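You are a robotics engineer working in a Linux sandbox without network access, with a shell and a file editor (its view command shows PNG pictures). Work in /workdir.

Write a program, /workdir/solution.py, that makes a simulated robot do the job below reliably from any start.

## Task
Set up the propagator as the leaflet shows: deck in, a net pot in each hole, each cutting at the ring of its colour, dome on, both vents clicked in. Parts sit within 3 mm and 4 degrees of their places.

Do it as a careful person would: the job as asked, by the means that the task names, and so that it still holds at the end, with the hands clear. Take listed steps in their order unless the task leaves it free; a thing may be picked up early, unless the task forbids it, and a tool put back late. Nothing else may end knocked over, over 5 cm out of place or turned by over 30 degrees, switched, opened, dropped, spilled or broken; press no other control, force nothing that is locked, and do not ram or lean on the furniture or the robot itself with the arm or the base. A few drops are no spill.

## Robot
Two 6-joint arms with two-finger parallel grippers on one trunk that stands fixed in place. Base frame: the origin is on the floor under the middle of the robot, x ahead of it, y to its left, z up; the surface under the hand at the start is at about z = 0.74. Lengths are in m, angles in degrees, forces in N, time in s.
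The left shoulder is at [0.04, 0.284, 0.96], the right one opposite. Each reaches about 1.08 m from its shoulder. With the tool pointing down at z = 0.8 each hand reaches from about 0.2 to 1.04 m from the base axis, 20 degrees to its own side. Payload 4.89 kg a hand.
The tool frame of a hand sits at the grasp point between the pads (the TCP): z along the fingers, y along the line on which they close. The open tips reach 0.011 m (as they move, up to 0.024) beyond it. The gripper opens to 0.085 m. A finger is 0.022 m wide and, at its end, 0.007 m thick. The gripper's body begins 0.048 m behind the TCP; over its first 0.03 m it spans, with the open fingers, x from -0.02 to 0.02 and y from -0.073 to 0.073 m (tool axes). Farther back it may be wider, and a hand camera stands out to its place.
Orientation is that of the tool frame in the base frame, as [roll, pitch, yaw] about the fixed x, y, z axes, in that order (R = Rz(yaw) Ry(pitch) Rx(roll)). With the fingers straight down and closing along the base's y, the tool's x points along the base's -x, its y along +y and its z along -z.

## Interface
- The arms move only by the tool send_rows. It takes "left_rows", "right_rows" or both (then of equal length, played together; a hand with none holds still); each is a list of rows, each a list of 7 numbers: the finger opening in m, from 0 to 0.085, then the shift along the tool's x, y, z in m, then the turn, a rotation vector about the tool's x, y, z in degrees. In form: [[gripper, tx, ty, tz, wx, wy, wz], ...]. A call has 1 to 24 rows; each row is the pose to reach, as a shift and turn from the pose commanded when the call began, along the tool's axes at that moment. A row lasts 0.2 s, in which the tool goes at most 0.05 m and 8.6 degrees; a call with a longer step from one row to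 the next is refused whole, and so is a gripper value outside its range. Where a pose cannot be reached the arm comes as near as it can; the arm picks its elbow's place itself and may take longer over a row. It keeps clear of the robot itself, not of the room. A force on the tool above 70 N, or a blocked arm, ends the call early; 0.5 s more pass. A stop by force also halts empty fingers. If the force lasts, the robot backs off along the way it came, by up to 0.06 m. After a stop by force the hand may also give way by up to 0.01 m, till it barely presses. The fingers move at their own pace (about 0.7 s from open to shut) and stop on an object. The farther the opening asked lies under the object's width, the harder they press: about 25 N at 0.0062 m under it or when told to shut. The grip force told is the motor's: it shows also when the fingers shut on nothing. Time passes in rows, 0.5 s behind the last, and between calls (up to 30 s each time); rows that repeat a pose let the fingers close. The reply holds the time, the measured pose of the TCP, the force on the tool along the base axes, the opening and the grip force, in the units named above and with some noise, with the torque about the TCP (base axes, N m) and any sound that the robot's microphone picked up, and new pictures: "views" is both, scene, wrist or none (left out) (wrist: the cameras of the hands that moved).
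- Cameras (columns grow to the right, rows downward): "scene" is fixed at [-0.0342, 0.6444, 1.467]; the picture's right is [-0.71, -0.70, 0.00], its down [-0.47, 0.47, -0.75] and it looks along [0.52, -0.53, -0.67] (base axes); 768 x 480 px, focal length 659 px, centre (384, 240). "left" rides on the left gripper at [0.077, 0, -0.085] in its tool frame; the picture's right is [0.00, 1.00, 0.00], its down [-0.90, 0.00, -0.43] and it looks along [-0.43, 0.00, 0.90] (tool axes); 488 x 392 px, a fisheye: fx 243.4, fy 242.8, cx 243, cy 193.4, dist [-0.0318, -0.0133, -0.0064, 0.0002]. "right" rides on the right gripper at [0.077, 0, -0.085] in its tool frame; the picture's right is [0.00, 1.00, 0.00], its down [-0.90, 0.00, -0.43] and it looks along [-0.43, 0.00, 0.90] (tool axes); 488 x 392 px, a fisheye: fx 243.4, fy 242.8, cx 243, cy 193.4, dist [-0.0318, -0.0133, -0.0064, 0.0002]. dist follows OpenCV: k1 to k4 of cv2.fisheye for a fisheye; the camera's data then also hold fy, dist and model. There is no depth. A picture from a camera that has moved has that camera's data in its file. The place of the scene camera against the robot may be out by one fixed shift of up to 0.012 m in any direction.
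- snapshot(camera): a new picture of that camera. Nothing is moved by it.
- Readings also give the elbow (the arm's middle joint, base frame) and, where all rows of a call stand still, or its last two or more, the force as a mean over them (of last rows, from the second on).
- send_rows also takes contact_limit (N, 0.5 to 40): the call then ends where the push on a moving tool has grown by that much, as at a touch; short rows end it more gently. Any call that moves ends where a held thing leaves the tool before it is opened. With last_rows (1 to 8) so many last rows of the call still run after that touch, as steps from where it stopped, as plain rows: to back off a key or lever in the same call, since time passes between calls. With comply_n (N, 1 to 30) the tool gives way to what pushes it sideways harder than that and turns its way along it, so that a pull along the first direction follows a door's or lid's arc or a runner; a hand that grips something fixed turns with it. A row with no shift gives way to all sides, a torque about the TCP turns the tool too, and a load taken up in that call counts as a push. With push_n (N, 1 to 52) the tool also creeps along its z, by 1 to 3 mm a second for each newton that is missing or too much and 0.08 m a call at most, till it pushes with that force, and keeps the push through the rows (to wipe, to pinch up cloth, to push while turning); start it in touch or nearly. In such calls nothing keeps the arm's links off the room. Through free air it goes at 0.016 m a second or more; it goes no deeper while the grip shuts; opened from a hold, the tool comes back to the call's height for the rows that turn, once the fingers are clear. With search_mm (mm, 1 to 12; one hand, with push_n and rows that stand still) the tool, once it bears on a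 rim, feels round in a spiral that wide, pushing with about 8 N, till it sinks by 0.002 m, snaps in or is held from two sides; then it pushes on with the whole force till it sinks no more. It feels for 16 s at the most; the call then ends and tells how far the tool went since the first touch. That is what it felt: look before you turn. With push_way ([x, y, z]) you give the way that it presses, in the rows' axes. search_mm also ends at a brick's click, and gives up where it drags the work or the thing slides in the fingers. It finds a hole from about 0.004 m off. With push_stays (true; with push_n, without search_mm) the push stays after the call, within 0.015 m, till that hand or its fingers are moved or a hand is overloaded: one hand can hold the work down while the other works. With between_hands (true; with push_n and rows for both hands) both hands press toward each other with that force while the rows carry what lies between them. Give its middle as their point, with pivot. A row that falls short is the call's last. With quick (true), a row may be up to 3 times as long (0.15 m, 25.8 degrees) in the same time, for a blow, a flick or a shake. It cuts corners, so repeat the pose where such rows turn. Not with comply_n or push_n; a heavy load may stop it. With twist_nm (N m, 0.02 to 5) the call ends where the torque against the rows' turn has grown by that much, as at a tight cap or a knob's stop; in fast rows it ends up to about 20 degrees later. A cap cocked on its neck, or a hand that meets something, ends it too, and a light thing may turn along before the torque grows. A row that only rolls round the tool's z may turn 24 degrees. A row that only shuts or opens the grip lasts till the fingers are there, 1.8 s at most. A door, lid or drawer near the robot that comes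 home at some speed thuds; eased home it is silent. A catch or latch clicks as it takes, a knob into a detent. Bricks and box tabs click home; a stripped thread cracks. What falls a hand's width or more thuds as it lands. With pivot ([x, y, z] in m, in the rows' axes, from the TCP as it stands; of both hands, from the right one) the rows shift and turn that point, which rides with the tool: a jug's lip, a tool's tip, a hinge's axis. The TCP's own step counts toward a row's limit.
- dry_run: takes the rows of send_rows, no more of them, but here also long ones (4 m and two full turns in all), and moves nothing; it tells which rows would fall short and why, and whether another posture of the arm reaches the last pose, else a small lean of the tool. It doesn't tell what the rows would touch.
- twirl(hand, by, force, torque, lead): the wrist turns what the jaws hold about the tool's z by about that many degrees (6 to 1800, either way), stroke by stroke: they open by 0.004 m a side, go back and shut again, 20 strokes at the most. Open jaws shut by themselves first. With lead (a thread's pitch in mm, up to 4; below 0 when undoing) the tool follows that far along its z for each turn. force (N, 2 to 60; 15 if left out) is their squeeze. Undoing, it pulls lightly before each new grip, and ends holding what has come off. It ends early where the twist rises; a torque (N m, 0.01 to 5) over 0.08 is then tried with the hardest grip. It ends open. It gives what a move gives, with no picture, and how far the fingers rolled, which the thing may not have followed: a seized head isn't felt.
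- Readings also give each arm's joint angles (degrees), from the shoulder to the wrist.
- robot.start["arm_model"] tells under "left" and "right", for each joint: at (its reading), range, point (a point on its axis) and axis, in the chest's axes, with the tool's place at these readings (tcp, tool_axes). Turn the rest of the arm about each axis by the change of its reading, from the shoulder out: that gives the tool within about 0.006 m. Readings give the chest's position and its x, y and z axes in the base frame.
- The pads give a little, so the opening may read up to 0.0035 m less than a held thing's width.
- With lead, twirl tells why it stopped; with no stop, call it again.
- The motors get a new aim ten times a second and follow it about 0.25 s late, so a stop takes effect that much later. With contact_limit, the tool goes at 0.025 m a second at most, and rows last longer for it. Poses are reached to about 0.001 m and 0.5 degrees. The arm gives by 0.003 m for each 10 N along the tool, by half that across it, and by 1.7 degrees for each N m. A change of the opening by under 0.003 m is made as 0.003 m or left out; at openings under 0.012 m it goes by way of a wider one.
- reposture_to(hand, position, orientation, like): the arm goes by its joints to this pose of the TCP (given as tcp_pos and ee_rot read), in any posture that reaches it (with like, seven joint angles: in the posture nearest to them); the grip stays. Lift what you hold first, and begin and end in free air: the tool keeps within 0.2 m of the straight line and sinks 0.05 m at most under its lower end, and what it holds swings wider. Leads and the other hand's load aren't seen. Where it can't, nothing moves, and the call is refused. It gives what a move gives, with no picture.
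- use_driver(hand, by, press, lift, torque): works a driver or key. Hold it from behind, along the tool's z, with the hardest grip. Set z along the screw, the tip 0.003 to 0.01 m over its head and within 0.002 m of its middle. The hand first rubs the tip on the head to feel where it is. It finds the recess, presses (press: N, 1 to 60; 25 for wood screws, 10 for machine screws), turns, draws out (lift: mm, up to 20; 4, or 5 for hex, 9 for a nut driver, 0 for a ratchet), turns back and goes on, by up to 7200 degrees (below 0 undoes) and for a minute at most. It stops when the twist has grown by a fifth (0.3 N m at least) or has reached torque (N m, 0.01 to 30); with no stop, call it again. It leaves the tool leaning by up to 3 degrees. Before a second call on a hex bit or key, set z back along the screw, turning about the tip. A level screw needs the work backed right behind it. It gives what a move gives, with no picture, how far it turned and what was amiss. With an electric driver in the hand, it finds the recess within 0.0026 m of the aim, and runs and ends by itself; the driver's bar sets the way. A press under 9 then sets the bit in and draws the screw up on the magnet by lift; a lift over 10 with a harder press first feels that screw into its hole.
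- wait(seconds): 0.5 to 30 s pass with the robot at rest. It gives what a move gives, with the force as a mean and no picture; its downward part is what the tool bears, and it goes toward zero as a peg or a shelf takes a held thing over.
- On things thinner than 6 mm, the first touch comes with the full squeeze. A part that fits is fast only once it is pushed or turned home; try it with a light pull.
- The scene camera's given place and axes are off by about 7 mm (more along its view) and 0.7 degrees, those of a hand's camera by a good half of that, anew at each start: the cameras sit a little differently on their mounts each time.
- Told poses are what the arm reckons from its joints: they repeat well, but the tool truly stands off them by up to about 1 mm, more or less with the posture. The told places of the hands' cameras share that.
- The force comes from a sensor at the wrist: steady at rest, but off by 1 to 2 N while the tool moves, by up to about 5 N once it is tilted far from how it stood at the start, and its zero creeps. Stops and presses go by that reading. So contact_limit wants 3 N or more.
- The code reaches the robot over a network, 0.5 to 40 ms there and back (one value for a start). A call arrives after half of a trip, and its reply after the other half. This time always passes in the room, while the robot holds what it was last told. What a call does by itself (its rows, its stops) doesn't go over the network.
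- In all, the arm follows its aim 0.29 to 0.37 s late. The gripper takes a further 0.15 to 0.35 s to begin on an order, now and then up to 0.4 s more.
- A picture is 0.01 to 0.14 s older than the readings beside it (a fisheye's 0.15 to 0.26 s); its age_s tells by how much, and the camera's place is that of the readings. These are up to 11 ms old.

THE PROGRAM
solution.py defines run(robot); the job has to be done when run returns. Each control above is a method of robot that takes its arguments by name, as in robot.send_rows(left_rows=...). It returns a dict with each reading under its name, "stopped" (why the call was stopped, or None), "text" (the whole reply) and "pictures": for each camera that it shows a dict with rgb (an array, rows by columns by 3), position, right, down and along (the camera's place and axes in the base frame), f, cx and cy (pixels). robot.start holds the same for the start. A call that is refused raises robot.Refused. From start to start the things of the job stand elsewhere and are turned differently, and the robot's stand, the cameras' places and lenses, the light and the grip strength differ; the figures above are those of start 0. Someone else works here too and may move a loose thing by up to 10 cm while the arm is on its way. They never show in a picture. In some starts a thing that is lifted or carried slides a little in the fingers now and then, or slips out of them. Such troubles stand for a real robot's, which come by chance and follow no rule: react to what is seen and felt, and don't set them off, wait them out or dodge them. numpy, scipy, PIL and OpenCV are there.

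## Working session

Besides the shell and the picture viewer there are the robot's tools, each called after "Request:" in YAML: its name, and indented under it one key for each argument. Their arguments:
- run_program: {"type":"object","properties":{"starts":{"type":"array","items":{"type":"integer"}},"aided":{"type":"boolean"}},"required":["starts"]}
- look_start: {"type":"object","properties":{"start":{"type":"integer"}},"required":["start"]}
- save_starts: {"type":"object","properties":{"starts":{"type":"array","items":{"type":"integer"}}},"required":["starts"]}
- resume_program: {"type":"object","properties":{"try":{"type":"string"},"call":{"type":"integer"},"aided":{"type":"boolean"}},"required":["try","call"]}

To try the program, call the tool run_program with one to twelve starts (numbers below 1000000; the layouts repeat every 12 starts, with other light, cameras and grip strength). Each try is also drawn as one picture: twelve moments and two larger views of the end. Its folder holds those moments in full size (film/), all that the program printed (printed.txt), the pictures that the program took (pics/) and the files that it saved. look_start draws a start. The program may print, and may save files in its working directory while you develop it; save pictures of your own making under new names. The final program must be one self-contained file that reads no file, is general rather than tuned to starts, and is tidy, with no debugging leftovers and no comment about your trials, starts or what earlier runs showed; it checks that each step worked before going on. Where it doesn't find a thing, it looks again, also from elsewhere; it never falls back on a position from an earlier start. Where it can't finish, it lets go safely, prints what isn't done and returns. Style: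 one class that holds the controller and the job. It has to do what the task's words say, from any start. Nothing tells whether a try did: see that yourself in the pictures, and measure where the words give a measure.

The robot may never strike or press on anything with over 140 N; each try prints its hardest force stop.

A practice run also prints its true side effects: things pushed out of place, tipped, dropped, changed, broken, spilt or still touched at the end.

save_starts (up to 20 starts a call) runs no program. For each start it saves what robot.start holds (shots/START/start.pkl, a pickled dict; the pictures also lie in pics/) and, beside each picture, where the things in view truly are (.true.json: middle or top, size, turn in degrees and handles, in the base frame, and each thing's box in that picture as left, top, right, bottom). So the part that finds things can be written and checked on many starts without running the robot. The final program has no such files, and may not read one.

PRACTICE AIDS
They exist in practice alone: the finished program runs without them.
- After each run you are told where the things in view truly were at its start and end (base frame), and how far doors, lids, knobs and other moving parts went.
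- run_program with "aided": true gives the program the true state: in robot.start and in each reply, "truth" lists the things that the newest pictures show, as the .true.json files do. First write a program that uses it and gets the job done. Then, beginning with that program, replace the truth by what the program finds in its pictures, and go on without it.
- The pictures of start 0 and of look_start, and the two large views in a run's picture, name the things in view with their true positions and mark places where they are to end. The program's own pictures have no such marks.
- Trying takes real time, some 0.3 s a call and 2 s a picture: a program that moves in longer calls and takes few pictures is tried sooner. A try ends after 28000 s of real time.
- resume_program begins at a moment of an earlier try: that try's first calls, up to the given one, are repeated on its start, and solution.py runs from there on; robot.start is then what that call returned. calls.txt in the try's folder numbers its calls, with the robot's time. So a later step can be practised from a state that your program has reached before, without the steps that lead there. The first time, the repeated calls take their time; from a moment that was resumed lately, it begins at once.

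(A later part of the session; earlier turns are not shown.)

Request:
run_program:
  starts: [48,49,50,51,52,53]
  aided: true

```text
start 48: the program ran to its end; ended at 2301 s after 1415 calls; force stops 0; side effects: pr cutting1 on the floor; picture: runs/016_start48/film.png
truly, at the start (base frame, m): green propagator base middle [0.59, 0.04, 0.777], turned -90.0 degrees; grey cell deck middle [0.595, -0.225, 0.762], turned -90.0 degrees; black net pot middle [0.507, 0.5, 0.758], turned -10.0 degrees; lime cutting middle [0.47, -0.146, 0.801], turned 83.0 degrees; black net pot middle [0.372, 0.397, 0.768], turned 83.0 degrees; lime cutting middle [0.404, -0.374, 0.801], turned -53.0 degrees; black net pot middle [0.435, 0.299, 0.768], turned -90.0 degrees; marbled cutting middle [0.374, -0.035, 0.801], turned -93.0 degrees; black net pot middle [0.479, 0.241, 0.768], turned -88.0 degrees; marbled cutting middle [0.398, -0.219, 0.801], turned 133.0 degrees; black net pot middle [0.384, 0.18, 0.768], turned 91.0 degrees; purple cutting middle [0.435, -0.089, 0.801], turned 0.0 degrees; black net pot middle [0.435, 0.11, 0.768], turned -90.0 degrees; purple cutting middle [0.381, -0.288, 0.801], turned -73.0 degrees; clear propagator dome middle [0.595, 0.305, 0.809], turned -90.0 degrees; orange air vent middle [0.46, 0.042, 0.758], turned -90.0 degrees
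truly, at the end (base frame, m): green propagator base middle [0.59, 0.04, 0.777], turned -90.0 degrees; grey cell deck middle [0.59, 0.04, 0.804], turned -90.0 degrees; black net pot middle [0.556, -0.02, 0.779], turned -1.0 degrees; lime cutting middle [0.621, 0.099, 0.816], turned 32.0 degrees; black net pot middle [0.622, -0.021, 0.779], turned 105.0 degrees; lime cutting middle [0.151, -0.745, 0.016], turned -161.0 degrees; black net pot middle [0.556, 0.04, 0.779], turned -32.0 degrees; marbled cutting middle [0.374, -0.035, 0.801], turned -93.0 degrees; black net pot middle [0.556, 0.099, 0.779], turned -114.0 degrees; marbled cutting middle [0.398, -0.219, 0.801], turned 133.0 degrees; black net pot middle [0.622, 0.038, 0.779], turned 147.0 degrees; purple cutting middle [0.435, -0.089, 0.801], turned 0.0 degrees; black net pot middle [0.622, 0.099, 0.779], turned -66.0 degrees; purple cutting middle [0.381, -0.288, 0.801], turned -73.0 degrees; clear propagator dome middle [0.595, 0.305, 0.809], turned -90.0 degrees; orange air vent middle [0.46, 0.042, 0.758], turned -90.0 degrees
the deck: the held thing left the tool (practice)
the pot for purple ring 2: the held thing left the tool (practice)
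the cutting for lime ring 2: stopped in row 4 (right hand): the held thing left the tool; the commanded pose is now the measured one
the cutting for lime ring 2: no loose cutting is to be seen
the cutting for lime ring 2: no loose cutting is to be seen
the cutting for lime ring 2: no loose cutting is to be seen
the cutting for lime ring 2: no loose cutting is to be seen
the cutting for lime ring 2: no loose cutting is to be seen
the cutting for lime ring 2: no loose cutting is to be seen
the cutting for lime ring 2: no loose cutting is to be seen
the cutting for lime ring 2: no loose cutting is to be seen
the cutting for lime ring 2: no loose cutting is to be seen
Not done: the cutting for lime ring 2, the cutting for marbled ring 1, the cutting for marbled ring 2, the cutting for purple ring 1, the cutting for purple ring 2, the dome, vent 1, vent 2, the last look

start 49: the program ran to its end; ended at 1921 s after 1092 calls; force stops 0; side effects: none; picture: runs/016_start49/film.png
truly, at the start (base frame, m): green propagator base middle [0.54, 0.09, 0.777], turned -90.0 degrees; grey cell deck middle [0.545, -0.175, 0.762], turned -90.0 degrees; black net pot middle [0.48, 0.495, 0.768], turned 106.0 degrees; lime cutting middle [0.33, -0.096, 0.801], turned -97.0 degrees; black net pot middle [0.359, 0.435, 0.768], turned 28.0 degrees; lime cutting middle [0.379, -0.389, 0.756], turned 170.0 degrees; black net pot middle [0.323, 0.326, 0.768], turned -81.0 degrees; marbled cutting middle [0.385, 0.025, 0.801], turned 0.0 degrees; black net pot middle [0.385, 0.286, 0.768], turned -90.0 degrees; marbled cutting middle [0.332, -0.168, 0.801], turned 42.0 degrees; black net pot middle [0.395, 0.224, 0.768], turned 2.0 degrees; purple cutting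 middle [0.385, -0.039, 0.801], turned 0.0 degrees; black net pot middle [0.326, 0.172, 0.768], turned 179.0 degrees; purple cutting middle [0.385, -0.231, 0.801], turned 0.0 degrees; clear propagator dome middle [0.565, 0.318, 0.809], turned -147.0 degrees; orange air vent middle [0.428, 0.138, 0.758], turned 125.0 degrees
truly, at the end (base frame, m): green propagator base middle [0.54, 0.09, 0.777], turned -90.0 degrees; grey cell deck middle [0.54, 0.09, 0.804], turned -90.0 degrees; black net pot middle [0.573, 0.029, 0.779], turned 140.0 degrees; lime cutting middle [0.573, 0.149, 0.816], turned 69.0 degrees; black net pot middle [0.507, 0.09, 0.779], turned 88.0 degrees; lime cutting middle [0.507, 0.15, 0.816], turned 42.0 degrees; black net pot middle [0.573, 0.09, 0.779], turned -37.0 degrees; marbled cutting middle [0.573, 0.09, 0.816], turned 55.0 degrees; black net pot middle [0.507, 0.149, 0.779], turned 25.0 degrees; marbled cutting middle [0.507, 0.091, 0.816], turned -41.0 degrees; black net pot middle [0.572, 0.149, 0.779], turned 54.0 degrees; purple cutting middle [0.574, 0.03, 0.816], turned -54.0 degrees; black net pot middle [0.507, 0.03, 0.779], turned 23.0 degrees; purple cutting middle [0.507, 0.031, 0.816], turned 38.0 degrees; clear propagator dome middle [0.54, 0.09, 0.856], turned -90.0 degrees; orange air vent middle [0.428, 0.138, 0.758], turned 125.0 degrees
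the pot for lime ring 2: the held thing left the tool (practice)
the pot for lime ring 2: the pot is not where it was
the pot for purple ring 2: the hand is stopped above the pot
the pot for purple ring 2: the hand is stopped above the pot
the cutting for lime ring 1: the held thing left the tool (practice)
the cutting for lime ring 1: the cutting is stopped above the board
the cutting for lime ring 2: the cutting is stopped above the board
the dome: the held thing left the tool (practice)
vent 1: stopped in row 4 (right hand): the force on the tool changed by as much as was asked; the commanded pose now lies on the row's line, as far along as the tool got
vent 1: stopped in row 4 (left hand): the force on the tool changed by as much as was asked; the commanded pose now lies on the row's line, as far along as the tool got
vent 1: stopped in row 4 (right hand): the force on the tool changed by as much as was asked; the commanded pose now lies on the row's line, as far along as the tool got
vent 1: stopped in row 4 (left hand): the force on the tool changed by as much as was asked; the commanded pose now lies on the row's line, as far along as the tool got
vent 1: stopped in row 4 (right hand): the force on the tool changed by as much as was asked; the commanded pose now lies on the row's line, as far along as the tool got
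vent 1: stopped in row 4 (left hand): the force on the tool changed by as much as was asked; the commanded pose now lies on the row's line, as far along as the tool got
vent 1: stopped in row 4 (right hand): the force on the tool changed by as much as was asked; the commanded pose now lies on the row's line, as far along as the tool got
vent 1: stopped in row 4 (left hand): the force on the tool changed by as much as was asked; the commanded pose now lies on the row's line, as far along as the tool got
vent 1: stopped in row 4 (right hand): the force on the tool changed by as much as was asked; the commanded pose now lies on the row's line, as far along as the tool got
vent 1: stopped in row 4 (left hand): the force on the tool changed by as much as was asked; the commanded pose now lies on the row's line, as far along as the tool got
Not done: vent 1, vent 2, the last look

start 50: the program ran to its end; ended at 1123 s after 628 calls; force stops 0; side effects: none; picture: runs/016_start50/film.png
truly, at the start (base frame, m): green propagator base middle [0.64, 0.04, 0.777], turned -90.0 degrees; grey cell deck middle [0.645, -0.225, 0.762], turned -90.0 degrees; black net pot middle [0.507, 0.441, 0.768], turned 34.0 degrees; lime cutting middle [0.543, -0.181, 0.801], turned 92.0 degrees; black net pot middle [0.43, 0.364, 0.768], turned -150.0 degrees; lime cutting middle [0.476, -0.438, 0.756], turned -6.0 degrees; black net pot middle [0.485, 0.299, 0.768], turned -90.0 degrees; marbled cutting middle [0.514, -0.071, 0.801], turned 92.0 degrees; black net pot middle [0.485, 0.236, 0.768], turned -90.0 degrees; marbled cutting middle [0.444, -0.197, 0.801], turned -165.0 degrees; black net pot middle [0.434, 0.171, 0.768], turned 177.0 degrees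; purple cutting middle [0.442, -0.126, 0.801], turned -153.0 degrees; black net pot middle [0.485, 0.11, 0.768], turned -90.0 degrees; purple cutting middle [0.427, -0.33, 0.801], turned -33.0 degrees; clear propagator dome middle [0.641, 0.284, 0.809], turned 33.0 degrees; orange air vent middle [0.488, 0.053, 0.758], turned -105.0 degrees
truly, at the end (base frame, m): green propagator base middle [0.64, 0.04, 0.777], turned -90.0 degrees; grey cell deck middle [0.641, 0.039, 0.804], turned -90.0 degrees; black net pot middle [0.608, -0.021, 0.779], turned 135.0 degrees; lime cutting middle [0.672, 0.099, 0.816], turned 151.0 degrees; black net pot middle [0.674, -0.022, 0.779], turned -130.0 degrees; lime cutting middle [0.608, 0.099, 0.816], turned -2.0 degrees; black net pot middle [0.607, 0.038, 0.779], turned -33.0 degrees; marbled cutting middle [0.674, 0.039, 0.816], turned 36.0 degrees; black net pot middle [0.673, 0.039, 0.779], turned 162.0 degrees; marbled cutting middle [0.607, 0.038, 0.816], turned 139.0 degrees; black net pot middle [0.608, 0.099, 0.779], turned -162.0 degrees; purple cutting middle [0.674, -0.022, 0.816], turned 135.0 degrees; black net pot middle [0.673, 0.098, 0.779], turned 7.0 degrees; purple cutting middle [0.607, -0.021, 0.816], turned 30.0 degrees; clear propagator dome middle [0.64, 0.039, 0.856], turned 90.0 degrees; orange air vent middle [0.64, -0.019, 0.897], turned -106.0 degrees
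the pot for marbled ring 1: the held thing left the tool (practice)
the cutting for lime ring 2: the held thing left the tool (practice)
vent 1: the vent is not where it was
vent 2: the held thing left the tool (practice)
vent 2: the vent does not click
The propagator is set up.

start 51: the program ran to its end; ended at 1130 s after 654 calls; force stops 0; side effects: none; picture: runs/016_start51/film.png
truly, at the start (base frame, m): green propagator base middle [0.54, -0.01, 0.777], turned -90.0 degrees; grey cell deck middle [0.545, -0.275, 0.762], turned -90.0 degrees; black net pot middle [0.471, 0.384, 0.768], turned -151.0 degrees; lime cutting middle [0.442, -0.228, 0.801], turned 83.0 degrees; black net pot middle [0.342, 0.264, 0.768], turned -12.0 degrees; lime cutting middle [0.385, -0.395, 0.801], turned 0.0 degrees; black net pot middle [0.429, 0.232, 0.768], turned 71.0 degrees; marbled cutting middle [0.349, -0.064, 0.801], turned -64.0 degrees; black net pot middle [0.281, 0.167, 0.756], turned -80.0 degrees; marbled cutting middle [0.385, -0.267, 0.801], turned 0.0 degrees; black net pot middle [0.394, 0.146, 0.768], turned -61.0 degrees; purple cutting middle [0.419, -0.139, 0.801], turned -165.0 degrees; black net pot middle [0.385, 0.06, 0.768], turned -90.0 degrees; purple cutting middle [0.333, -0.336, 0.801], turned 174.0 degrees; clear propagator dome middle [0.575, 0.223, 0.809], turned -117.0 degrees; orange air vent middle [0.41, -0.008, 0.758], turned -90.0 degrees
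truly, at the end (base frame, m): green propagator base middle [0.54, -0.01, 0.777], turned -90.0 degrees; grey cell deck middle [0.54, -0.009, 0.804], turned -90.0 degrees; black net pot middle [0.516, 0.191, 0.866], turned -114.0 degrees; lime cutting middle [0.442, -0.228, 0.801], turned 83.0 degrees; black net pot middle [0.507, -0.008, 0.779], turned 35.0 degrees; lime cutting middle [0.385, -0.395, 0.801], turned 0.0 degrees; black net pot middle [0.573, -0.009, 0.779], turned 133.0 degrees; marbled cutting middle [0.349, -0.064, 0.801], turned -64.0 degrees; black net pot middle [0.281, 0.167, 0.756], turned -80.0 degrees; marbled cutting middle [0.385, -0.267, 0.801], turned 0.0 degrees; black net pot middle [0.508, 0.052, 0.779], turned -39.0 degrees; purple cutting middle [0.419, -0.139, 0.801], turned -165.0 degrees; black net pot middle [0.573, 0.051, 0.779], turned 3.0 degrees; purple cutting middle [0.333, -0.336, 0.801], turned 174.0 degrees; clear propagator dome middle [0.575, 0.223, 0.809], turned -117.0 degrees; orange air vent middle [0.41, -0.008, 0.758], turned -90.0 degrees
the deck: stopped in row 4 (right hand): the held thing left the tool; the commanded pose is now the measured one
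the pot for purple ring 1: the held thing left the tool (practice)
the pot for purple ring 1: the hand is stopped above the pot
the pot for purple ring 1: the hand is stopped above the pot
the pot for purple ring 1: the hand is stopped above the pot
the pot for purple ring 1: the hand is stopped above the pot
the pot for purple ring 1: the hand is stopped above the pot
the pot for purple ring 1: the hand is stopped above the pot
the pot for purple ring 1: the hand is stopped above the pot
the pot for purple ring 1: the hand is stopped above the pot
the pot for purple ring 1: the pot is not where it was
Not done: the pot for purple ring 1, the pot for purple ring 2, the cutting for lime ring 1, the cutting for lime ring 2, the cutting for marbled ring 1, the cutting for marbled ring 2, the cutting for purple ring 1, the cutting for purple ring 2, the dome, vent 1, vent 2, the last look

start 52: the program ran to its end; ended at 1435 s after 805 calls; force stops 0; side effects: none; picture: runs/016_start52/film.png
truly, at the start (base frame, m): green propagator base middle [0.59, -0.01, 0.777], turned -90.0 degrees; grey cell deck middle [0.595, -0.275, 0.762], turned -90.0 degrees; black net pot middle [0.418, 0.404, 0.768], turned 108.0 degrees; lime cutting middle [0.435, -0.203, 0.801], turned 0.0 degrees; black net pot middle [0.435, 0.336, 0.768], turned 67.0 degrees; lime cutting middle [0.47, -0.415, 0.801], turned -31.0 degrees; black net pot middle [0.375, 0.248, 0.768], turned -15.0 degrees; marbled cutting middle [0.38, -0.063, 0.801], turned -79.0 degrees; black net pot middle [0.442, 0.125, 0.768], turned 176.0 degrees; marbled cutting middle [0.382, -0.273, 0.801], turned 49.0 degrees; black net pot middle [0.372, 0.103, 0.768], turned -125.0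 degrees; purple cutting middle [0.468, -0.123, 0.801], turned -40.0 degrees; black net pot middle [0.435, 0.06, 0.768], turned -90.0 degrees; purple cutting middle [0.473, -0.292, 0.801], turned 156.0 degrees; clear propagator dome middle [0.616, 0.26, 0.809], turned 51.0 degrees; orange air vent middle [0.46, -0.008, 0.758], turned -90.0 degrees
truly, at the end (base frame, m): green propagator base middle [0.594, -0.012, 0.777], turned -90.0 degrees; grey cell deck middle [0.594, -0.011, 0.804], turned -90.0 degrees; black net pot middle [0.627, -0.071, 0.779], turned 139.0 degrees; lime cutting middle [0.628, 0.048, 0.816], turned 6.0 degrees; black net pot middle [0.561, -0.011, 0.779], turned 125.0 degrees; lime cutting middle [0.562, 0.049, 0.816], turned 136.0 degrees; black net pot middle [0.56, -0.071, 0.779], turned 124.0 degrees; marbled cutting middle [0.626, -0.013, 0.816], turned -32.0 degrees; black net pot middle [0.562, 0.049, 0.779], turned 168.0 degrees; marbled cutting middle [0.561, -0.012, 0.816], turned 21.0 degrees; black net pot middle [0.627, -0.013, 0.779], turned -69.0 degrees; purple cutting middle [0.627, -0.071, 0.816], turned 20.0 degrees; black net pot middle [0.628, 0.048, 0.779], turned -61.0 degrees; purple cutting middle [0.56, -0.071, 0.816], turned -140.0 degrees; clear propagator dome middle [0.594, -0.011, 0.856], turned 90.0 degrees; orange air vent middle [0.593, -0.069, 0.897], turned -110.0 degrees
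the deck: the held thing left the tool (practice)
the pot for lime ring 1: the pot is not where it was
the pot for marbled ring 2: the held thing left the tool (practice)
the cutting for lime ring 2: the held thing left the tool (practice)
the cutting for lime ring 2: the cutting is stopped above the board
the cutting for purple ring 2: stopped in row 8 (right hand): the held thing left the tool; the commanded pose is now the measured one
the dome: the held thing left the tool (practice)
The propagator is set up.

start 53: the program ran to its end; ended at 1402 s after 791 calls; force stops 0; side effects: none; picture: runs/016_start53/film.png
truly, at the start (base frame, m): green propagator base middle [0.632, -0.052, 0.777], turned 95.0 degrees; grey cell deck middle [0.645, -0.375, 0.762], turned -90.0 degrees; black net pot middle [0.498, 0.303, 0.768], turned -82.0 degrees; lime cutting middle [0.534, -0.296, 0.801], turned 132.0 degrees; black net pot middle [0.43, 0.276, 0.768], turned 121.0 degrees; lime cutting middle [0.529, -0.594, 0.756], turned -7.0 degrees; black net pot middle [0.452, 0.132, 0.768], turned -86.0 degrees; marbled cutting middle [0.485, -0.175, 0.801], turned 0.0 degrees; black net pot middle [0.562, 0.095, 0.768], turned -87.0 degrees; marbled cutting middle [0.485, -0.367, 0.801], turned 0.0 degrees; black net pot middle [0.485, 0.023, 0.768], turned -90.0 degrees; purple cutting middle [0.55, -0.22, 0.801], turned 79.0 degrees; black net pot middle [0.455, -0.043, 0.768], turned 97.0 degrees; purple cutting middle [0.502, -0.467, 0.801], turned -125.0 degrees; clear propagator dome middle [0.686, 0.185, 0.809], turned -97.0 degrees; orange air vent middle [0.51, -0.108, 0.758], turned -90.0 degrees
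truly, at the end (base frame, m): green propagator base middle [0.632, -0.052, 0.777], turned 95.0 degrees; grey cell deck middle [0.633, -0.051, 0.804], turned -85.0 degrees; black net pot middle [0.671, -0.107, 0.779], turned -64.0 degrees; lime cutting middle [0.533, -0.235, 0.765], turned -148.0 degrees; black net pot middle [0.606, -0.113, 0.779], turned -139.0 degrees; lime cutting middle [0.529, -0.594, 0.756], turned -7.0 degrees; black net pot middle [0.665, -0.048, 0.779], turned -36.0 degrees; marbled cutting middle [0.485, -0.175, 0.801], turned 0.0 degrees; black net pot middle [0.661, 0.013, 0.779], turned -102.0 degrees; marbled cutting middle [0.485, -0.367, 0.801], turned 0.0 degrees; black net pot middle [0.595, 0.007, 0.779], turned -74.0 degrees; purple cutting middle [0.553, -0.224, 0.801], turned 46.0 degrees; black net pot middle [0.6, -0.054, 0.779], turned 128.0 degrees; purple cutting middle [0.502, -0.467, 0.801], turned -125.0 degrees; clear propagator dome middle [0.686, 0.185, 0.809], turned -97.0 degrees; orange air vent middle [0.51, -0.108, 0.758], turned -90.0 degrees
the deck: stopped in row 4 (right hand): the held thing left the tool; the commanded pose is now the measured one
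the deck: the deck is not where it was
the deck: the held thing left the tool (practice)
the pot for marbled ring 1: the held thing left the tool (practice)
the pot for marbled ring 1: the hand is stopped above the pot
the cutting for lime ring 1: the hand is stopped above the cutting
the cutting for lime ring 1: stopped in row 2 (right hand): the force on the tool changed by as much as was asked; the commanded pose now lies on the row's line, as far along as the tool got
the cutting for lime ring 1: stopped in row 2 (right hand): the force on the tool changed by as much as was asked; the commanded pose now lies on the row's line, as far along as the tool got
the cutting for lime ring 1: stopped in row 3 (right hand): the force on the tool changed by as much as was asked; the commanded pose now lies on the row's line, as far along as the tool got
the cutting for lime ring 1: stopped in row 2 (right hand): the force on the tool changed by as much as was asked; the commanded pose now lies on the row's line, as far along as the tool got
the cutting for lime ring 1: stopped in row 3 (right hand): the force on the tool changed by as much as was asked; the commanded pose now lies on the row's line, as far along as the tool got
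the cutting for lime ring 1: stopped in row 2 (right hand): the force on the tool changed by as much as was asked; the commanded pose now lies on the row's line, as far along as the tool got
the cutting for lime ring 1: stopped in row 2 (right hand): the force on the tool changed by as much as was asked; the commanded pose now lies on the row's line, as far along as the tool got
the cutting for lime ring 1: stopped in row 2 (right hand): the force on the tool changed by as much as was asked; the commanded pose now lies on the row's line, as far along as the tool got
the cutting for lime ring 1: stopped in row 2 (right hand): the force on the tool changed by as much as was asked; the commanded pose now lies on the row's line, as far along as the tool got
Not done: the cutting for lime ring 1, the cutting for lime ring 2, the cutting for marbled ring 1, the cutting for marbled ring 2, the cutting for purple ring 1, the cutting for purple ring 2, the dome, vent 1, vent 2, the last look
```

```bash
cd /workdir; grep -v '  fit\|^        <' runs/016_start48/dbg.txt | grep -B14 -A12 'left the tool; ' | cut -c1-215 | head -70
```

```text
    [312] lower() = True [469.5, -145.6, 808.1] f[0.8, -0.7, -0.8] t[0.09, 0.13, 0.02]
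  [314] pick() = None held <lime [0.5, -0.1, 58.5] y-175.1 l179.7 s0.77> w30.4 -> <lime [469.3, -145.9, 779.2] y83.4 l0.0 s0.77 err[0.3, 0.1, 0.2] t0>
  [314] way_in(cutting 0) = 40 
  [317] check_hold() = view held <lime [0.5, -0.1, 58.5] y-175.1 l179.7 s0.94> w30.4 -> <lime [620.9, 100.1, 832.8] y35.2 l0.2 s0.94 err[0.9, 0.3, 0.8] t0>
  [317] follow(deck) = True 
  [320] lower() = True [622.0, 99.6, 824.7] f[0.7, -0.1, -1.4] t[0.01, 0.12, 0.01]
  [322] release() = <lime [621.7, 99.2, 766.2] y35.2 l0.3 s0.94 err[0.8, 0.4, 2.2] t0> 
  [323] follow(deck) = True 
  [323] sits(cutting 0) = True 
[323 581s] > right fill cutting 1
  [323 581s] > right pick <lime [405.2, -376.0, 749.6] y-54.9 l0.0 s0.79 err[1.2, -2.0, 0.6] t0> R[-49.9, -0.0, 0.0]
    [330] lower() = True [404.1, -374.6, 808.6] f[0.2, -0.8, -0.6] t[0.1, 0.03, 0.02]
  [332] pick() = None held <lime [0.1, -0.0, 59.1] y-174.5 l180.0 s0.93> w30.7 -> <lime [403.4, -374.8, 779.2] y-55.0 l0.0 s0.93 err[-0.6, -0.8, 0.2] t0>
  [332] way_in(cutting 1) = 10 
      [334] STOPPED  4 (right hand): the held thing left the tool; the commanded  [ 0.4393 -0.2643  0.9252] [ 0.9 -1.  -0.8]
      [334] heard thud [ 0.4393 -0.2643  0.9252] [ 0.9 -1.  -0.8]
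[334] !! fill: stopped in row 4 (right hand): the held thing left the tool; the commanded pose is now the measured one
[334 601s] > right recover 
      [335] heard thud, thud [ 0.4394 -0.2644  0.9252] [ 0.6 -1.  -0.8]
[336 603s] > right fill cutting 1
  [348] survey(right) = None 
  [361] survey(left) = None 
      [365] locate(deck) = <deck [589.1, 38.4, 791.5] y90.0 l0.0 s0.94 err[-0.9, -1.6, 1.0] t0> 
      [371] sits(cutting 0) = True 
      [371] sits(cutting 1) = False 
      [371] sits(pot 1) = True 
      [371] sits(cutting 2) = False 
      [371] sits(pot 2) = True 
      [371] sits(cutting 3) = False 
```

View /workdir/runs/016_start48/film.png

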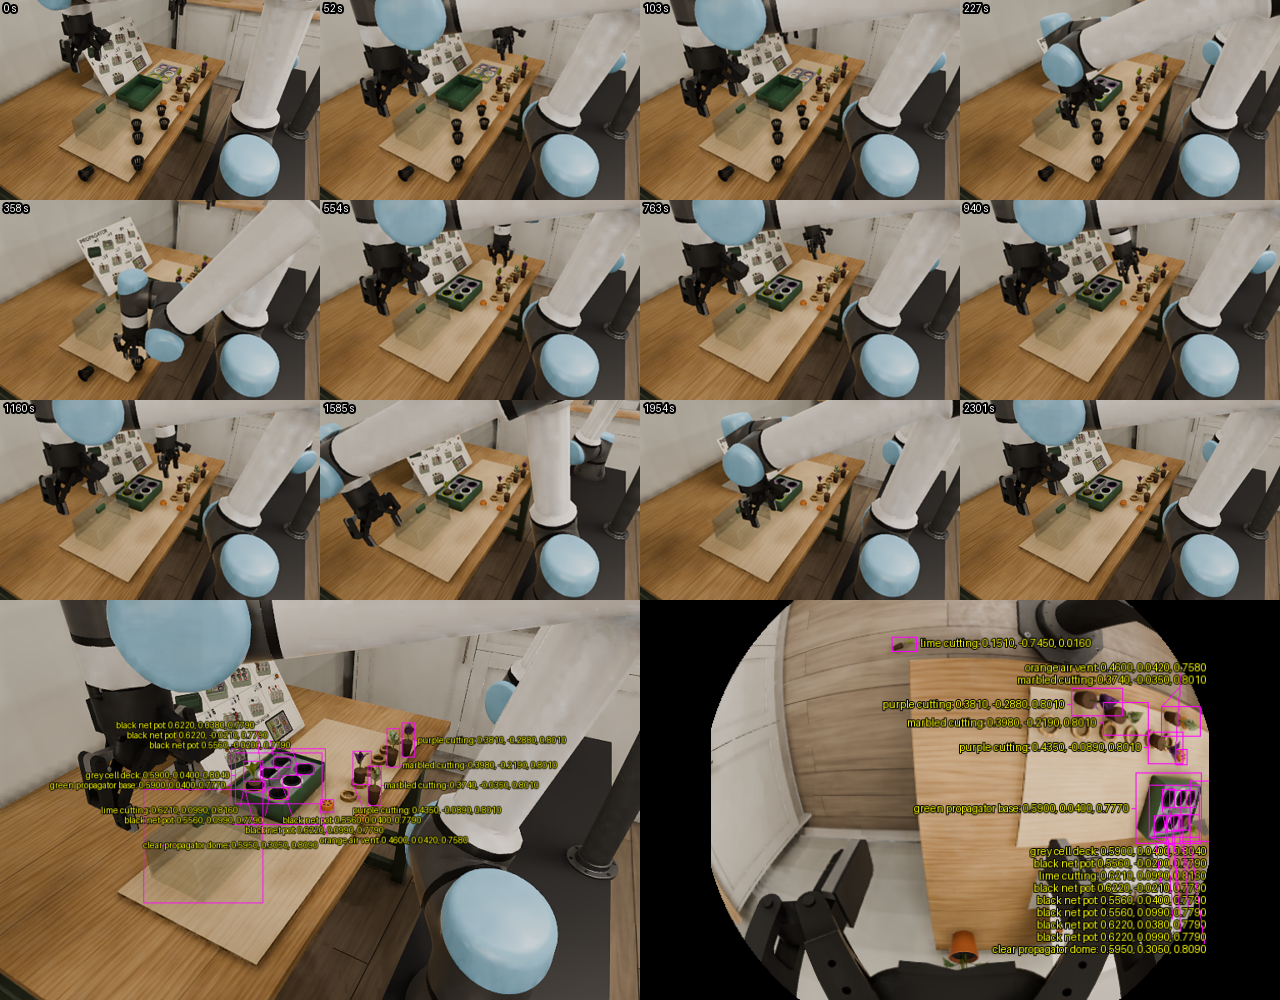

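```bash
cd /workdir; grep -v '  fit\|^        <' runs/016_start49/dbg.txt | grep -n -A60 'put_in_base dome' | cut -c1-200 | head -90
```

```text
295:[694 1249s] > right put_in_base dome
296-  [699] locate(dome) = <dome [563.3, 316.9, 749.2] y33.0 l0.0 s0.89 err[-1.7, -1.1, 0.2] t0> 
297-    [703] locate(deck) = <deck [538.0, 88.7, 791.2] y89.8 l0.0 s0.78 err[-2.0, -1.3, 0.7] t0> 
298-    [709] sits(cutting 0) = True 
299-    [709] sits(cutting 1) = True 
300-    [709] sits(cutting 2) = True 
301-    [709] sits(cutting 3) = True 
302-    [709] sits(cutting 4) = True 
303-    [709] sits(cutting 5) = True 
304-  [709] review() = [view view view] [('cutting', 0), ('cutting', 1), ('cutting', 2), ('cutting', 3), ('cutting', 4), ('cutting', 5), ('pot', 0), ('pot', 1), ('pot', 2), ('pot', 3), ('pot', 4), ('p
305-  [713] locate(base) = <base [538.2, 89.0, 749.2] y89.8 l0.0 s0.86 err[-1.8, -1.0, 0.7] t0> 
306-  [713 1286s] > left pick <dome [563.3, 316.9, 749.2] y33.0 l0.0 s0.89 err[-1.7, -1.1, 0.2] t0> R[33.0, 0.0, -0.0]
307-    [718] lower() = True [563.1, 317.4, 875.8] f[0.2, 0.9, 0.4] t[-0.15, 0.02, 0.01]
308-  [720] pick() = None held <dome [-0.5, -0.0, 127.1] y180.0 l179.8 s0.80> w14.0 -> <dome [562.8, 317.3, 778.7] y33.1 l0.1 s0.80 err[-1.2, -1.6, -0.3] t0>
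309-[723] DROPPED dome at [0.548 0.152 1.009]
310-[723] !! put_in_base: the held thing left the tool (practice)
311-[723 1304s] > left recover 
312:[726 1307s] > left put_in_base dome
313-  [734] locate(dome) = <dome [563.4, 179.3, 802.7] y59.5 l33.6 s0.70 err[-1.6, -0.2, -0.3] t33> 
314-  [746] survey(left) = None 
315-  [746 1347s] > left pick <dome [563.4, 179.3, 802.7] y59.5 l33.6 s0.70 err[-1.6, -0.2, -0.3] t33> R[59.5, 33.6, 0.2]
316-    [752] lower() = True [599.2, 239.5, 908.9] f[-0.7, 2.1, -0.6] t[-0.33, -0.1, 0.09]
317-  [754] pick() = None held <dome [0.0, -0.0, 127.5] y180.0 l179.8 s0.59> w14.0 -> <dome [563.3, 180.2, 831.7] y59.5 l33.5 s0.59 err[-0.9, -1.3, -1.2] t33>
318-    [758] lower() = True [562.7, 317.2, 875.9] f[0.2, 0.8, 0.2] t[-0.19, 0.06, 0.01]
319-    [760] release() = <dome [563.7, 317.6, 748.4] y33.0 l0.3 s0.59 err[-0.6, -0.5, -0.6] t0> 
320-  [760] put_back() = <dome [563.7, 317.6, 748.4] y33.0 l0.3 s0.59 err[-0.6, -0.5, -0.6] t0> 
321:[760 1377s] > left put_in_base dome
322-  [764] locate(dome) = <dome [561.9, 317.2, 749.2] y32.3 l0.0 s0.89 err[-2.1, -0.8, 0.2] t0> 
323-    [768] locate(deck) = <deck [537.9, 88.6, 791.1] y89.7 l0.0 s0.79 err[-2.1, -1.4, 0.6] t0> 
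324-    [774] sits(cutting 0) = True 
325-    [774] sits(cutting 1) = True 
326-    [774] sits(cutting 2) = True 
327-    [774] sits(cutting 3) = True 
328-    [774] sits(cutting 4) = True 
329-    [774] sits(cutting 5) = True 
330-  [774] review() = [view view view] [('cutting', 0), ('cutting', 1), ('cutting', 2), ('cutting', 3), ('cutting', 4), ('cutting', 5), ('pot', 0), ('pot', 1), ('pot', 2), ('pot', 3), ('pot', 4), ('p
331-  [778] locate(base) = <base [537.9, 89.0, 749.2] y89.8 l0.0 s0.94 err[-2.1, -1.0, 0.7] t0> 
332-  [778 1409s] > left pick <dome [561.9, 317.2, 749.2] y32.3 l0.0 s0.89 err[-2.1, -0.8, 0.2] t0> R[32.3, 0.0, -0.0]
333-    [784] lower() = True [562.3, 317.9, 875.8] f[0.0, 1.1, 0.8] t[-0.19, 0.01, -0.01]
334-  [786] pick() = None held <dome [-0.1, 0.0, 127.1] y180.0 l179.8 s0.80> w14.0 -> <dome [561.9, 317.9, 778.8] y32.3 l0.2 s0.80 err[-2.0, -1.3, -0.2] t0>
335-  [789] check_hold() = view held <dome [-1.5, 1.3, 126.7] y-179.7 l179.7 s0.80> w14.0 -> <dome [535.5, 55.9, 883.5] y89.2 l0.2 s0.80 err[-2.4, -0.4, -0.5] t0>
336-  [789] follow(base) = True 
337-  [792] lower() = True [539.9, 87.8, 922.8] f[1.4, 1.1, 1.8] t[-0.13, 0.12, -0.02]
338-  [794] release() = <dome [538.4, 88.6, 796.1] y90.1 l0.1 s0.80 err[-1.5, -0.4, 0.1] t0> 
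339-  [798] locate(dome) = <dome [538.2, 88.1, 796.2] y89.8 l0.0 s0.79 err[-1.8, -0.9, 0.2] t0> 
340-[798 1446s] > left fill vent 0
341-  [811] survey(right) = None 
342-  [811 1468s] > right pick <vent [427.7, 138.5, 749.3] y0.1 l0.0 s0.77 err[-0.3, 0.5, 0.8] t0> R[-30.0, -0.0, 0.0]
343-      [813] STOPPED  4 (right hand): the force on the tool changed by as much as  [0.4287 0.1384 0.81  ] [-1.7 -0.5  1.1]
344-  [813] !! pick: stopped in row 4 (right hand): the force on the tool changed by as much as was asked; the commanded pose now lies on the row's line, as far along as the tool got
345-[813] !! fill: stopped in row 4 (right hand): the force on the tool changed by as much as was asked; the commanded pose now lies on the row's line, as far along as the tool got
346-[813 1477s] > right recover 
347-[816 1481s] > right fill vent 0
348-  [828] survey(right) = None 
349-  [842] survey(left) = None 
350-  [842 1517s] > left pick <vent [426.3, 136.6, 749.3] y-0.1 l0.0 s0.79 err[-1.7, -1.4, 0.8] t0> R[30.0, -0.0, 0.0]
351-      [844] STOPPED  4 (left hand): the force on the tool changed by as much as w [0.4273 0.1357 0.8106] [-0.2  0.3  0.7]
352-  [844] !! pick: stopped in row 4 (left hand): the force on the tool changed by as much as was asked; the commanded pose now lies on the row's line, as far along as the tool got
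353-[844] !! fill: stopped in row 4 (left hand): the force on the tool changed by as much as was asked; the commanded pose now lies on the row's line, as far along as the tool got
354-[844 1526s] > left recover 
355-[847 1529s] > left fill vent 0
356-  [859] survey(left) = None 
357-  [872] survey(right) = None 
358-  [872 1565s] > right pick <vent [427.8, 138.5, 749.3] y0.1 l0.0 s0.74 err[-0.2, 0.5, 0.8] t0> R[-30.0, -0.0, 0.0]
359-      [874] STOPPED  4 (right hand): the force on the tool changed by as much as  [0.4282 0.1386 0.8105] [-0.6 -0.2  1.3]
360-  [874] !! pick: stopped in row 4 (right hand): the force on the tool changed by as much as was asked; the commanded pose now lies on the row's line, as far along as the tool got
361-[874] !! fill: stopped in row 4 (right hand): the force on the tool changed by as much as was asked; the commanded pose now lies on the row's line, as far along as the tool got
362-[874 1575s] > right recover 
363-[877 1578s] > right fill vent 0
364-  [890] survey(right) = None 
365-  [903] survey(left) = None 
366-  [903 1615s] > left pick <vent [426.2, 136.8, 749.3] y0.1 l0.0 s0.79 err[-1.8, -1.2, 0.8] t0> R[30.0, -0.0, 0.0]
367-      [905] STOPPED  4 (left hand): the force on the tool changed by as much as w [0.427 0.137 0.81 ] [0.1 0.3 1.6]
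368-  [905] !! pick: stopped in row 4 (left hand): the force on the tool changed by as much as was asked; the commanded pose now lies on the row's line, as far along as the tool got
369-[905] !! fill: stopped in row 4 (left hand): the force on the tool changed by as much as was asked; the commanded pose now lies on the row's line, as far along as the tool got
370-[905 1623s] > left recover 
371-[908 1627s] > left fill vent 0
372-  [920] survey(left) = None 
373-  [933] survey(right) = None 
374-  [933 1663s] > right pick <vent [427.7, 138.4, 749.3] y0.0 l0.0 s0.74 err[-0.3, 0.4, 0.8] t0> R[-30.0, -0.0, 0.0]
375-      [935] STOPPED  4 (right hand): the force on the tool changed by as much as  [0.4281 0.1382 0.8102] [-1.5 -0.7  1.3]
376-  [935] !! pick: stopped in row 4 (right hand): the force on the tool changed by as much as was asked; the commanded pose now lies on the row's line, as far along as the tool got
377-[935] !! fill: stopped in row 4 (right hand): the force on the tool changed by as much as was asked; the commanded pose now lies on the row's line, as far along as the tool got
378-[935 1672s] > right recover 
379-[938 1676s] > right fill vent 0
380-  [950] survey(right) = None 
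381-  [963] survey(left) = None 
```

```bash
cd /workdir; grep -v '  fit\|^        <\|sits(' runs/016_start51/dbg.txt | grep -n -B8 -A28 'DROPPED' | cut -c1-230 | head -60; echo; grep -v '  fit\|^        <\|sits(' runs/016_start51/dbg.txt | grep -n -B5 -A14 'left the tool; ' | cut -c1-200 | head -34
```

```text
68-  [187] lower() = True [508.0, -9.9, 818.7] f[0.3, -0.2, -0.8] t[0.03, 0.03, 0.01]
69-  [189] release() = <pot [507.5, -10.0, 767.1] y55.5 l0.2 s0.78 err[0.5, 0.0, 7.6] t0> 
70-  [190] follow(deck) = True 
71-[190 341s] > left fill pot 4
72-  [190 341s] > left pick <pot [470.1, 385.3, 749.5] y-12.2 l0.0 s0.89 err[-0.9, 1.3, 1.0] t0> R[-60.0, -0.0, 0.0]
73-    [196] lower() = True [471.5, 384.9, 800.6] f[0.4, -0.2, -0.3] t[0.03, 0.04, 0.01]
74-  [198] pick() = None held <pot [0.6, -0.1, 51.6] y131.5 l179.8 s0.96> w42.2 -> <pot [471.1, 386.3, 778.7] y-11.8 l0.2 s0.96 err[0.2, 1.3, 0.2] t1>
75-  [198] way_in(pot 4) = 30 
76:[201] DROPPED pot at [0.535 0.106 0.916]
77-[201] !! fill: the held thing left the tool (practice)
78-[201 363s] > left recover 
79-[203 365s] > left fill pot 4
80-  [215] survey(left) = None 
81-  [228] survey(right) = None 
82-      [232] locate(deck) = <deck [542.3, -10.0, 791.5] y89.9 l0.0 s0.93 err[1.3, -0.0, 1.0] t0> 
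83-    [238] review() = [view view view] [('pot', 0), ('pot', 1), ('pot', 2), ('pot', 3)]
84-  [238] search_top(deck pot) = None <marbled [386.2, -266.8, 749.5] y2.6 l0.0 s0.71 err[1.2, 0.2, 0.5] t0> <lime [443.6, -227.8, 749.5] y81.8 l0.0 s0.91 err[1.6, 0.2, 0.5] t0> <lime [386.4, -394.4, 749.5] y1.7 l0.0 s0.80 err[1.
85-  [238 425s] > right right <pot [555.2, -10.4, 825.9] y170.6 l147.1 s0.69 err[-7.2, -0.1, 30.5] t0>
86-    [238 425s] > right pick <pot [555.2, -10.4, 825.9] y170.6 l147.1 s0.69 err[-7.2, -0.1, 30.5] t0> R[1.2, 22.5, 0.0]
87-      [244] STOPPED  8 (right hand): the force on the tool changed by as much as  [ 0.5809 -0.0099  0.8176] [-0.5 -0.9 -0.6]
88-      [244] lower() = False [580.9, -9.9, 817.6] f[-0.5, -0.9, -0.6] t[0.17, -0.02, -0.07]
89-    [244] !! pick: the hand is stopped above the pot
90-  [244] !! right: the hand is stopped above the pot
91-[244] !! fill: the hand is stopped above the pot
92-[244 437s] > right recover 
93-[247 441s] > right fill pot 4
94-  [259] survey(right) = None 
95-  [272] survey(left) = None 
96-  [278] inspect() = None [<pot [299.8, 170.2, 754.3] y-142.4 l84.8 s0.71 err[-0.5, 0.9, 0.1] t85>]
97-      [282] locate(deck) = <deck [540.8, -9.2, 791.4] y90.4 l0.0 s0.94 err[-0.2, 0.8, 0.9] t0> 
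98-    [288] review() = [view view view] [('pot', 0), ('pot', 1), ('pot', 2), ('pot', 3)]
99-  [288] search_top(deck pot) = None <purple [420.9, -137.7, 749.5] y-166.5 l0.0 s0.87 err[1.9, 1.3, 0.5] t0> <marbled [350.8, -63.2, 749.5] y-59.1 l0.0 s0.83 err[1.8, 0.8, 0.5] t0> <vent [411.9, -7.0, 749.5] y-0.0 l0.0 s0.81 er
100-  [288 507s] > left right <pot [554.0, -2.9, 824.6] y163.6 l145.8 s0.69 err[-8.5, 3.8, 29.5] t0>
101-    [288 507s] > left pick <pot [554.0, -2.9, 824.6] y163.6 l145.8 s0.69 err[-8.5, 3.8, 29.5] t0> R[-17.5, 15.0, -0.0]
102-      [294] STOPPED  6 (left hand): the force on the tool changed by as much as w [ 0.5765 -0.01    0.8165] [ 0.8 -0.3  0.7]
103-      [294] lower() = False [576.5, -10.0, 816.5] f[0.8, -0.3, 0.7] t[0.02, 0.1, 0.01]
104-    [294] !! pick: the hand is stopped above the pot

6-  [23] locate(deck) = <deck [546.7, -274.6, 749.5] y89.9 l0.0 s0.97 err[1.7, 0.4, 1.0] t0> 
7-  [35] survey(right) = None 
8-  [39] locate(base) = <base [541.6, -10.0, 749.5] y89.7 l0.0 s0.91 err[1.6, 0.0, 1.0] t0> 
9-  [39 73s] > right pick <deck [546.7, -274.6, 749.5] y89.9 l0.0 s0.97 err[1.7, 0.4, 1.0] t0> R[89.9, -0.0, -0.0]
10-    [45] lower() = True [547.2, -274.7, 783.2] f[-0.2, -0.2, -0.1] t[0.04, -0.05, -0.01]
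11:      [47] STOPPED  4 (right hand): the held thing left the tool; the commanded  [ 0.5472 -0.2748  0.8131] [-0.2  0.3 -0.3]
12:  [47] !! pick: stopped in row 4 (right hand): the held thing left the tool; the commanded pose is now the measured one
13:[47] !! put_in_base: stopped in row 4 (right hand): the held thing left the tool; the commanded pose is now the measured one
14-[47 88s] > right recover 
15-[50 92s] > right put_in_base deck
16-  [54] locate(deck) = <deck [548.5, -275.0, 749.5] y89.8 l0.0 s0.96 err[1.5, -0.0, 1.0] t0> 
17-  [66] survey(right) = None 
18-  [70] locate(base) = <base [541.7, -9.9, 749.5] y89.8 l0.0 s0.97 err[1.7, 0.1, 1.0] t0> 
19-  [70 128s] > right pick <deck [548.5, -275.0, 749.5] y89.8 l0.0 s0.96 err[1.5, -0.0, 1.0] t0> R[89.8, -0.0, 0.0]
20-    [76] lower() = True [548.4, -274.4, 783.9] f[-0.4, -0.1, -0.2] t[0.03, -0.07, -0.01]
21-  [78] pick() = None held <deck [-0.1, 0.0, 34.2] y180.0 l179.9 s0.96> w5.9 -> <deck [547.8, -274.3, 779.4] y89.6 l0.2 s0.96 err[-0.2, 0.7, -0.1] t0>
22-  [81] check_hold() = view held <deck [-0.3, -0.9, 34.5] y-179.9 l180.0 s0.99> w5.9 -> <deck [542.8, -10.2, 862.9] y89.5 l0.2 s0.99 err[0.8, 0.8, 0.4] t0>
23-  [84] lower() = True [541.2, -9.7, 825.8] f[0.2, 0.0, -0.5] t[-0.06, -0.03, -0.02]
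24-  [85] check_hold() = view held <deck [0.1, -0.6, 34.2] y-179.9 l179.9 s0.99> w5.9 -> <deck [541.6, -9.8, 791.6] y90.0 l0.2 s0.99 err[0.6, 0.2, 0.1] t0>
25-  [85] follow(base) = True 
26-  [87] release() = <deck [541.6, -9.8, 791.6] y90.0 l0.2 s0.99 err[0.6, 0.2, 1.1] t0> 
27-  [92] locate(deck) = <deck [542.4, -10.1, 791.5] y89.9 l0.0 s0.97 err[1.4, -0.1, 1.0] t0> 
```

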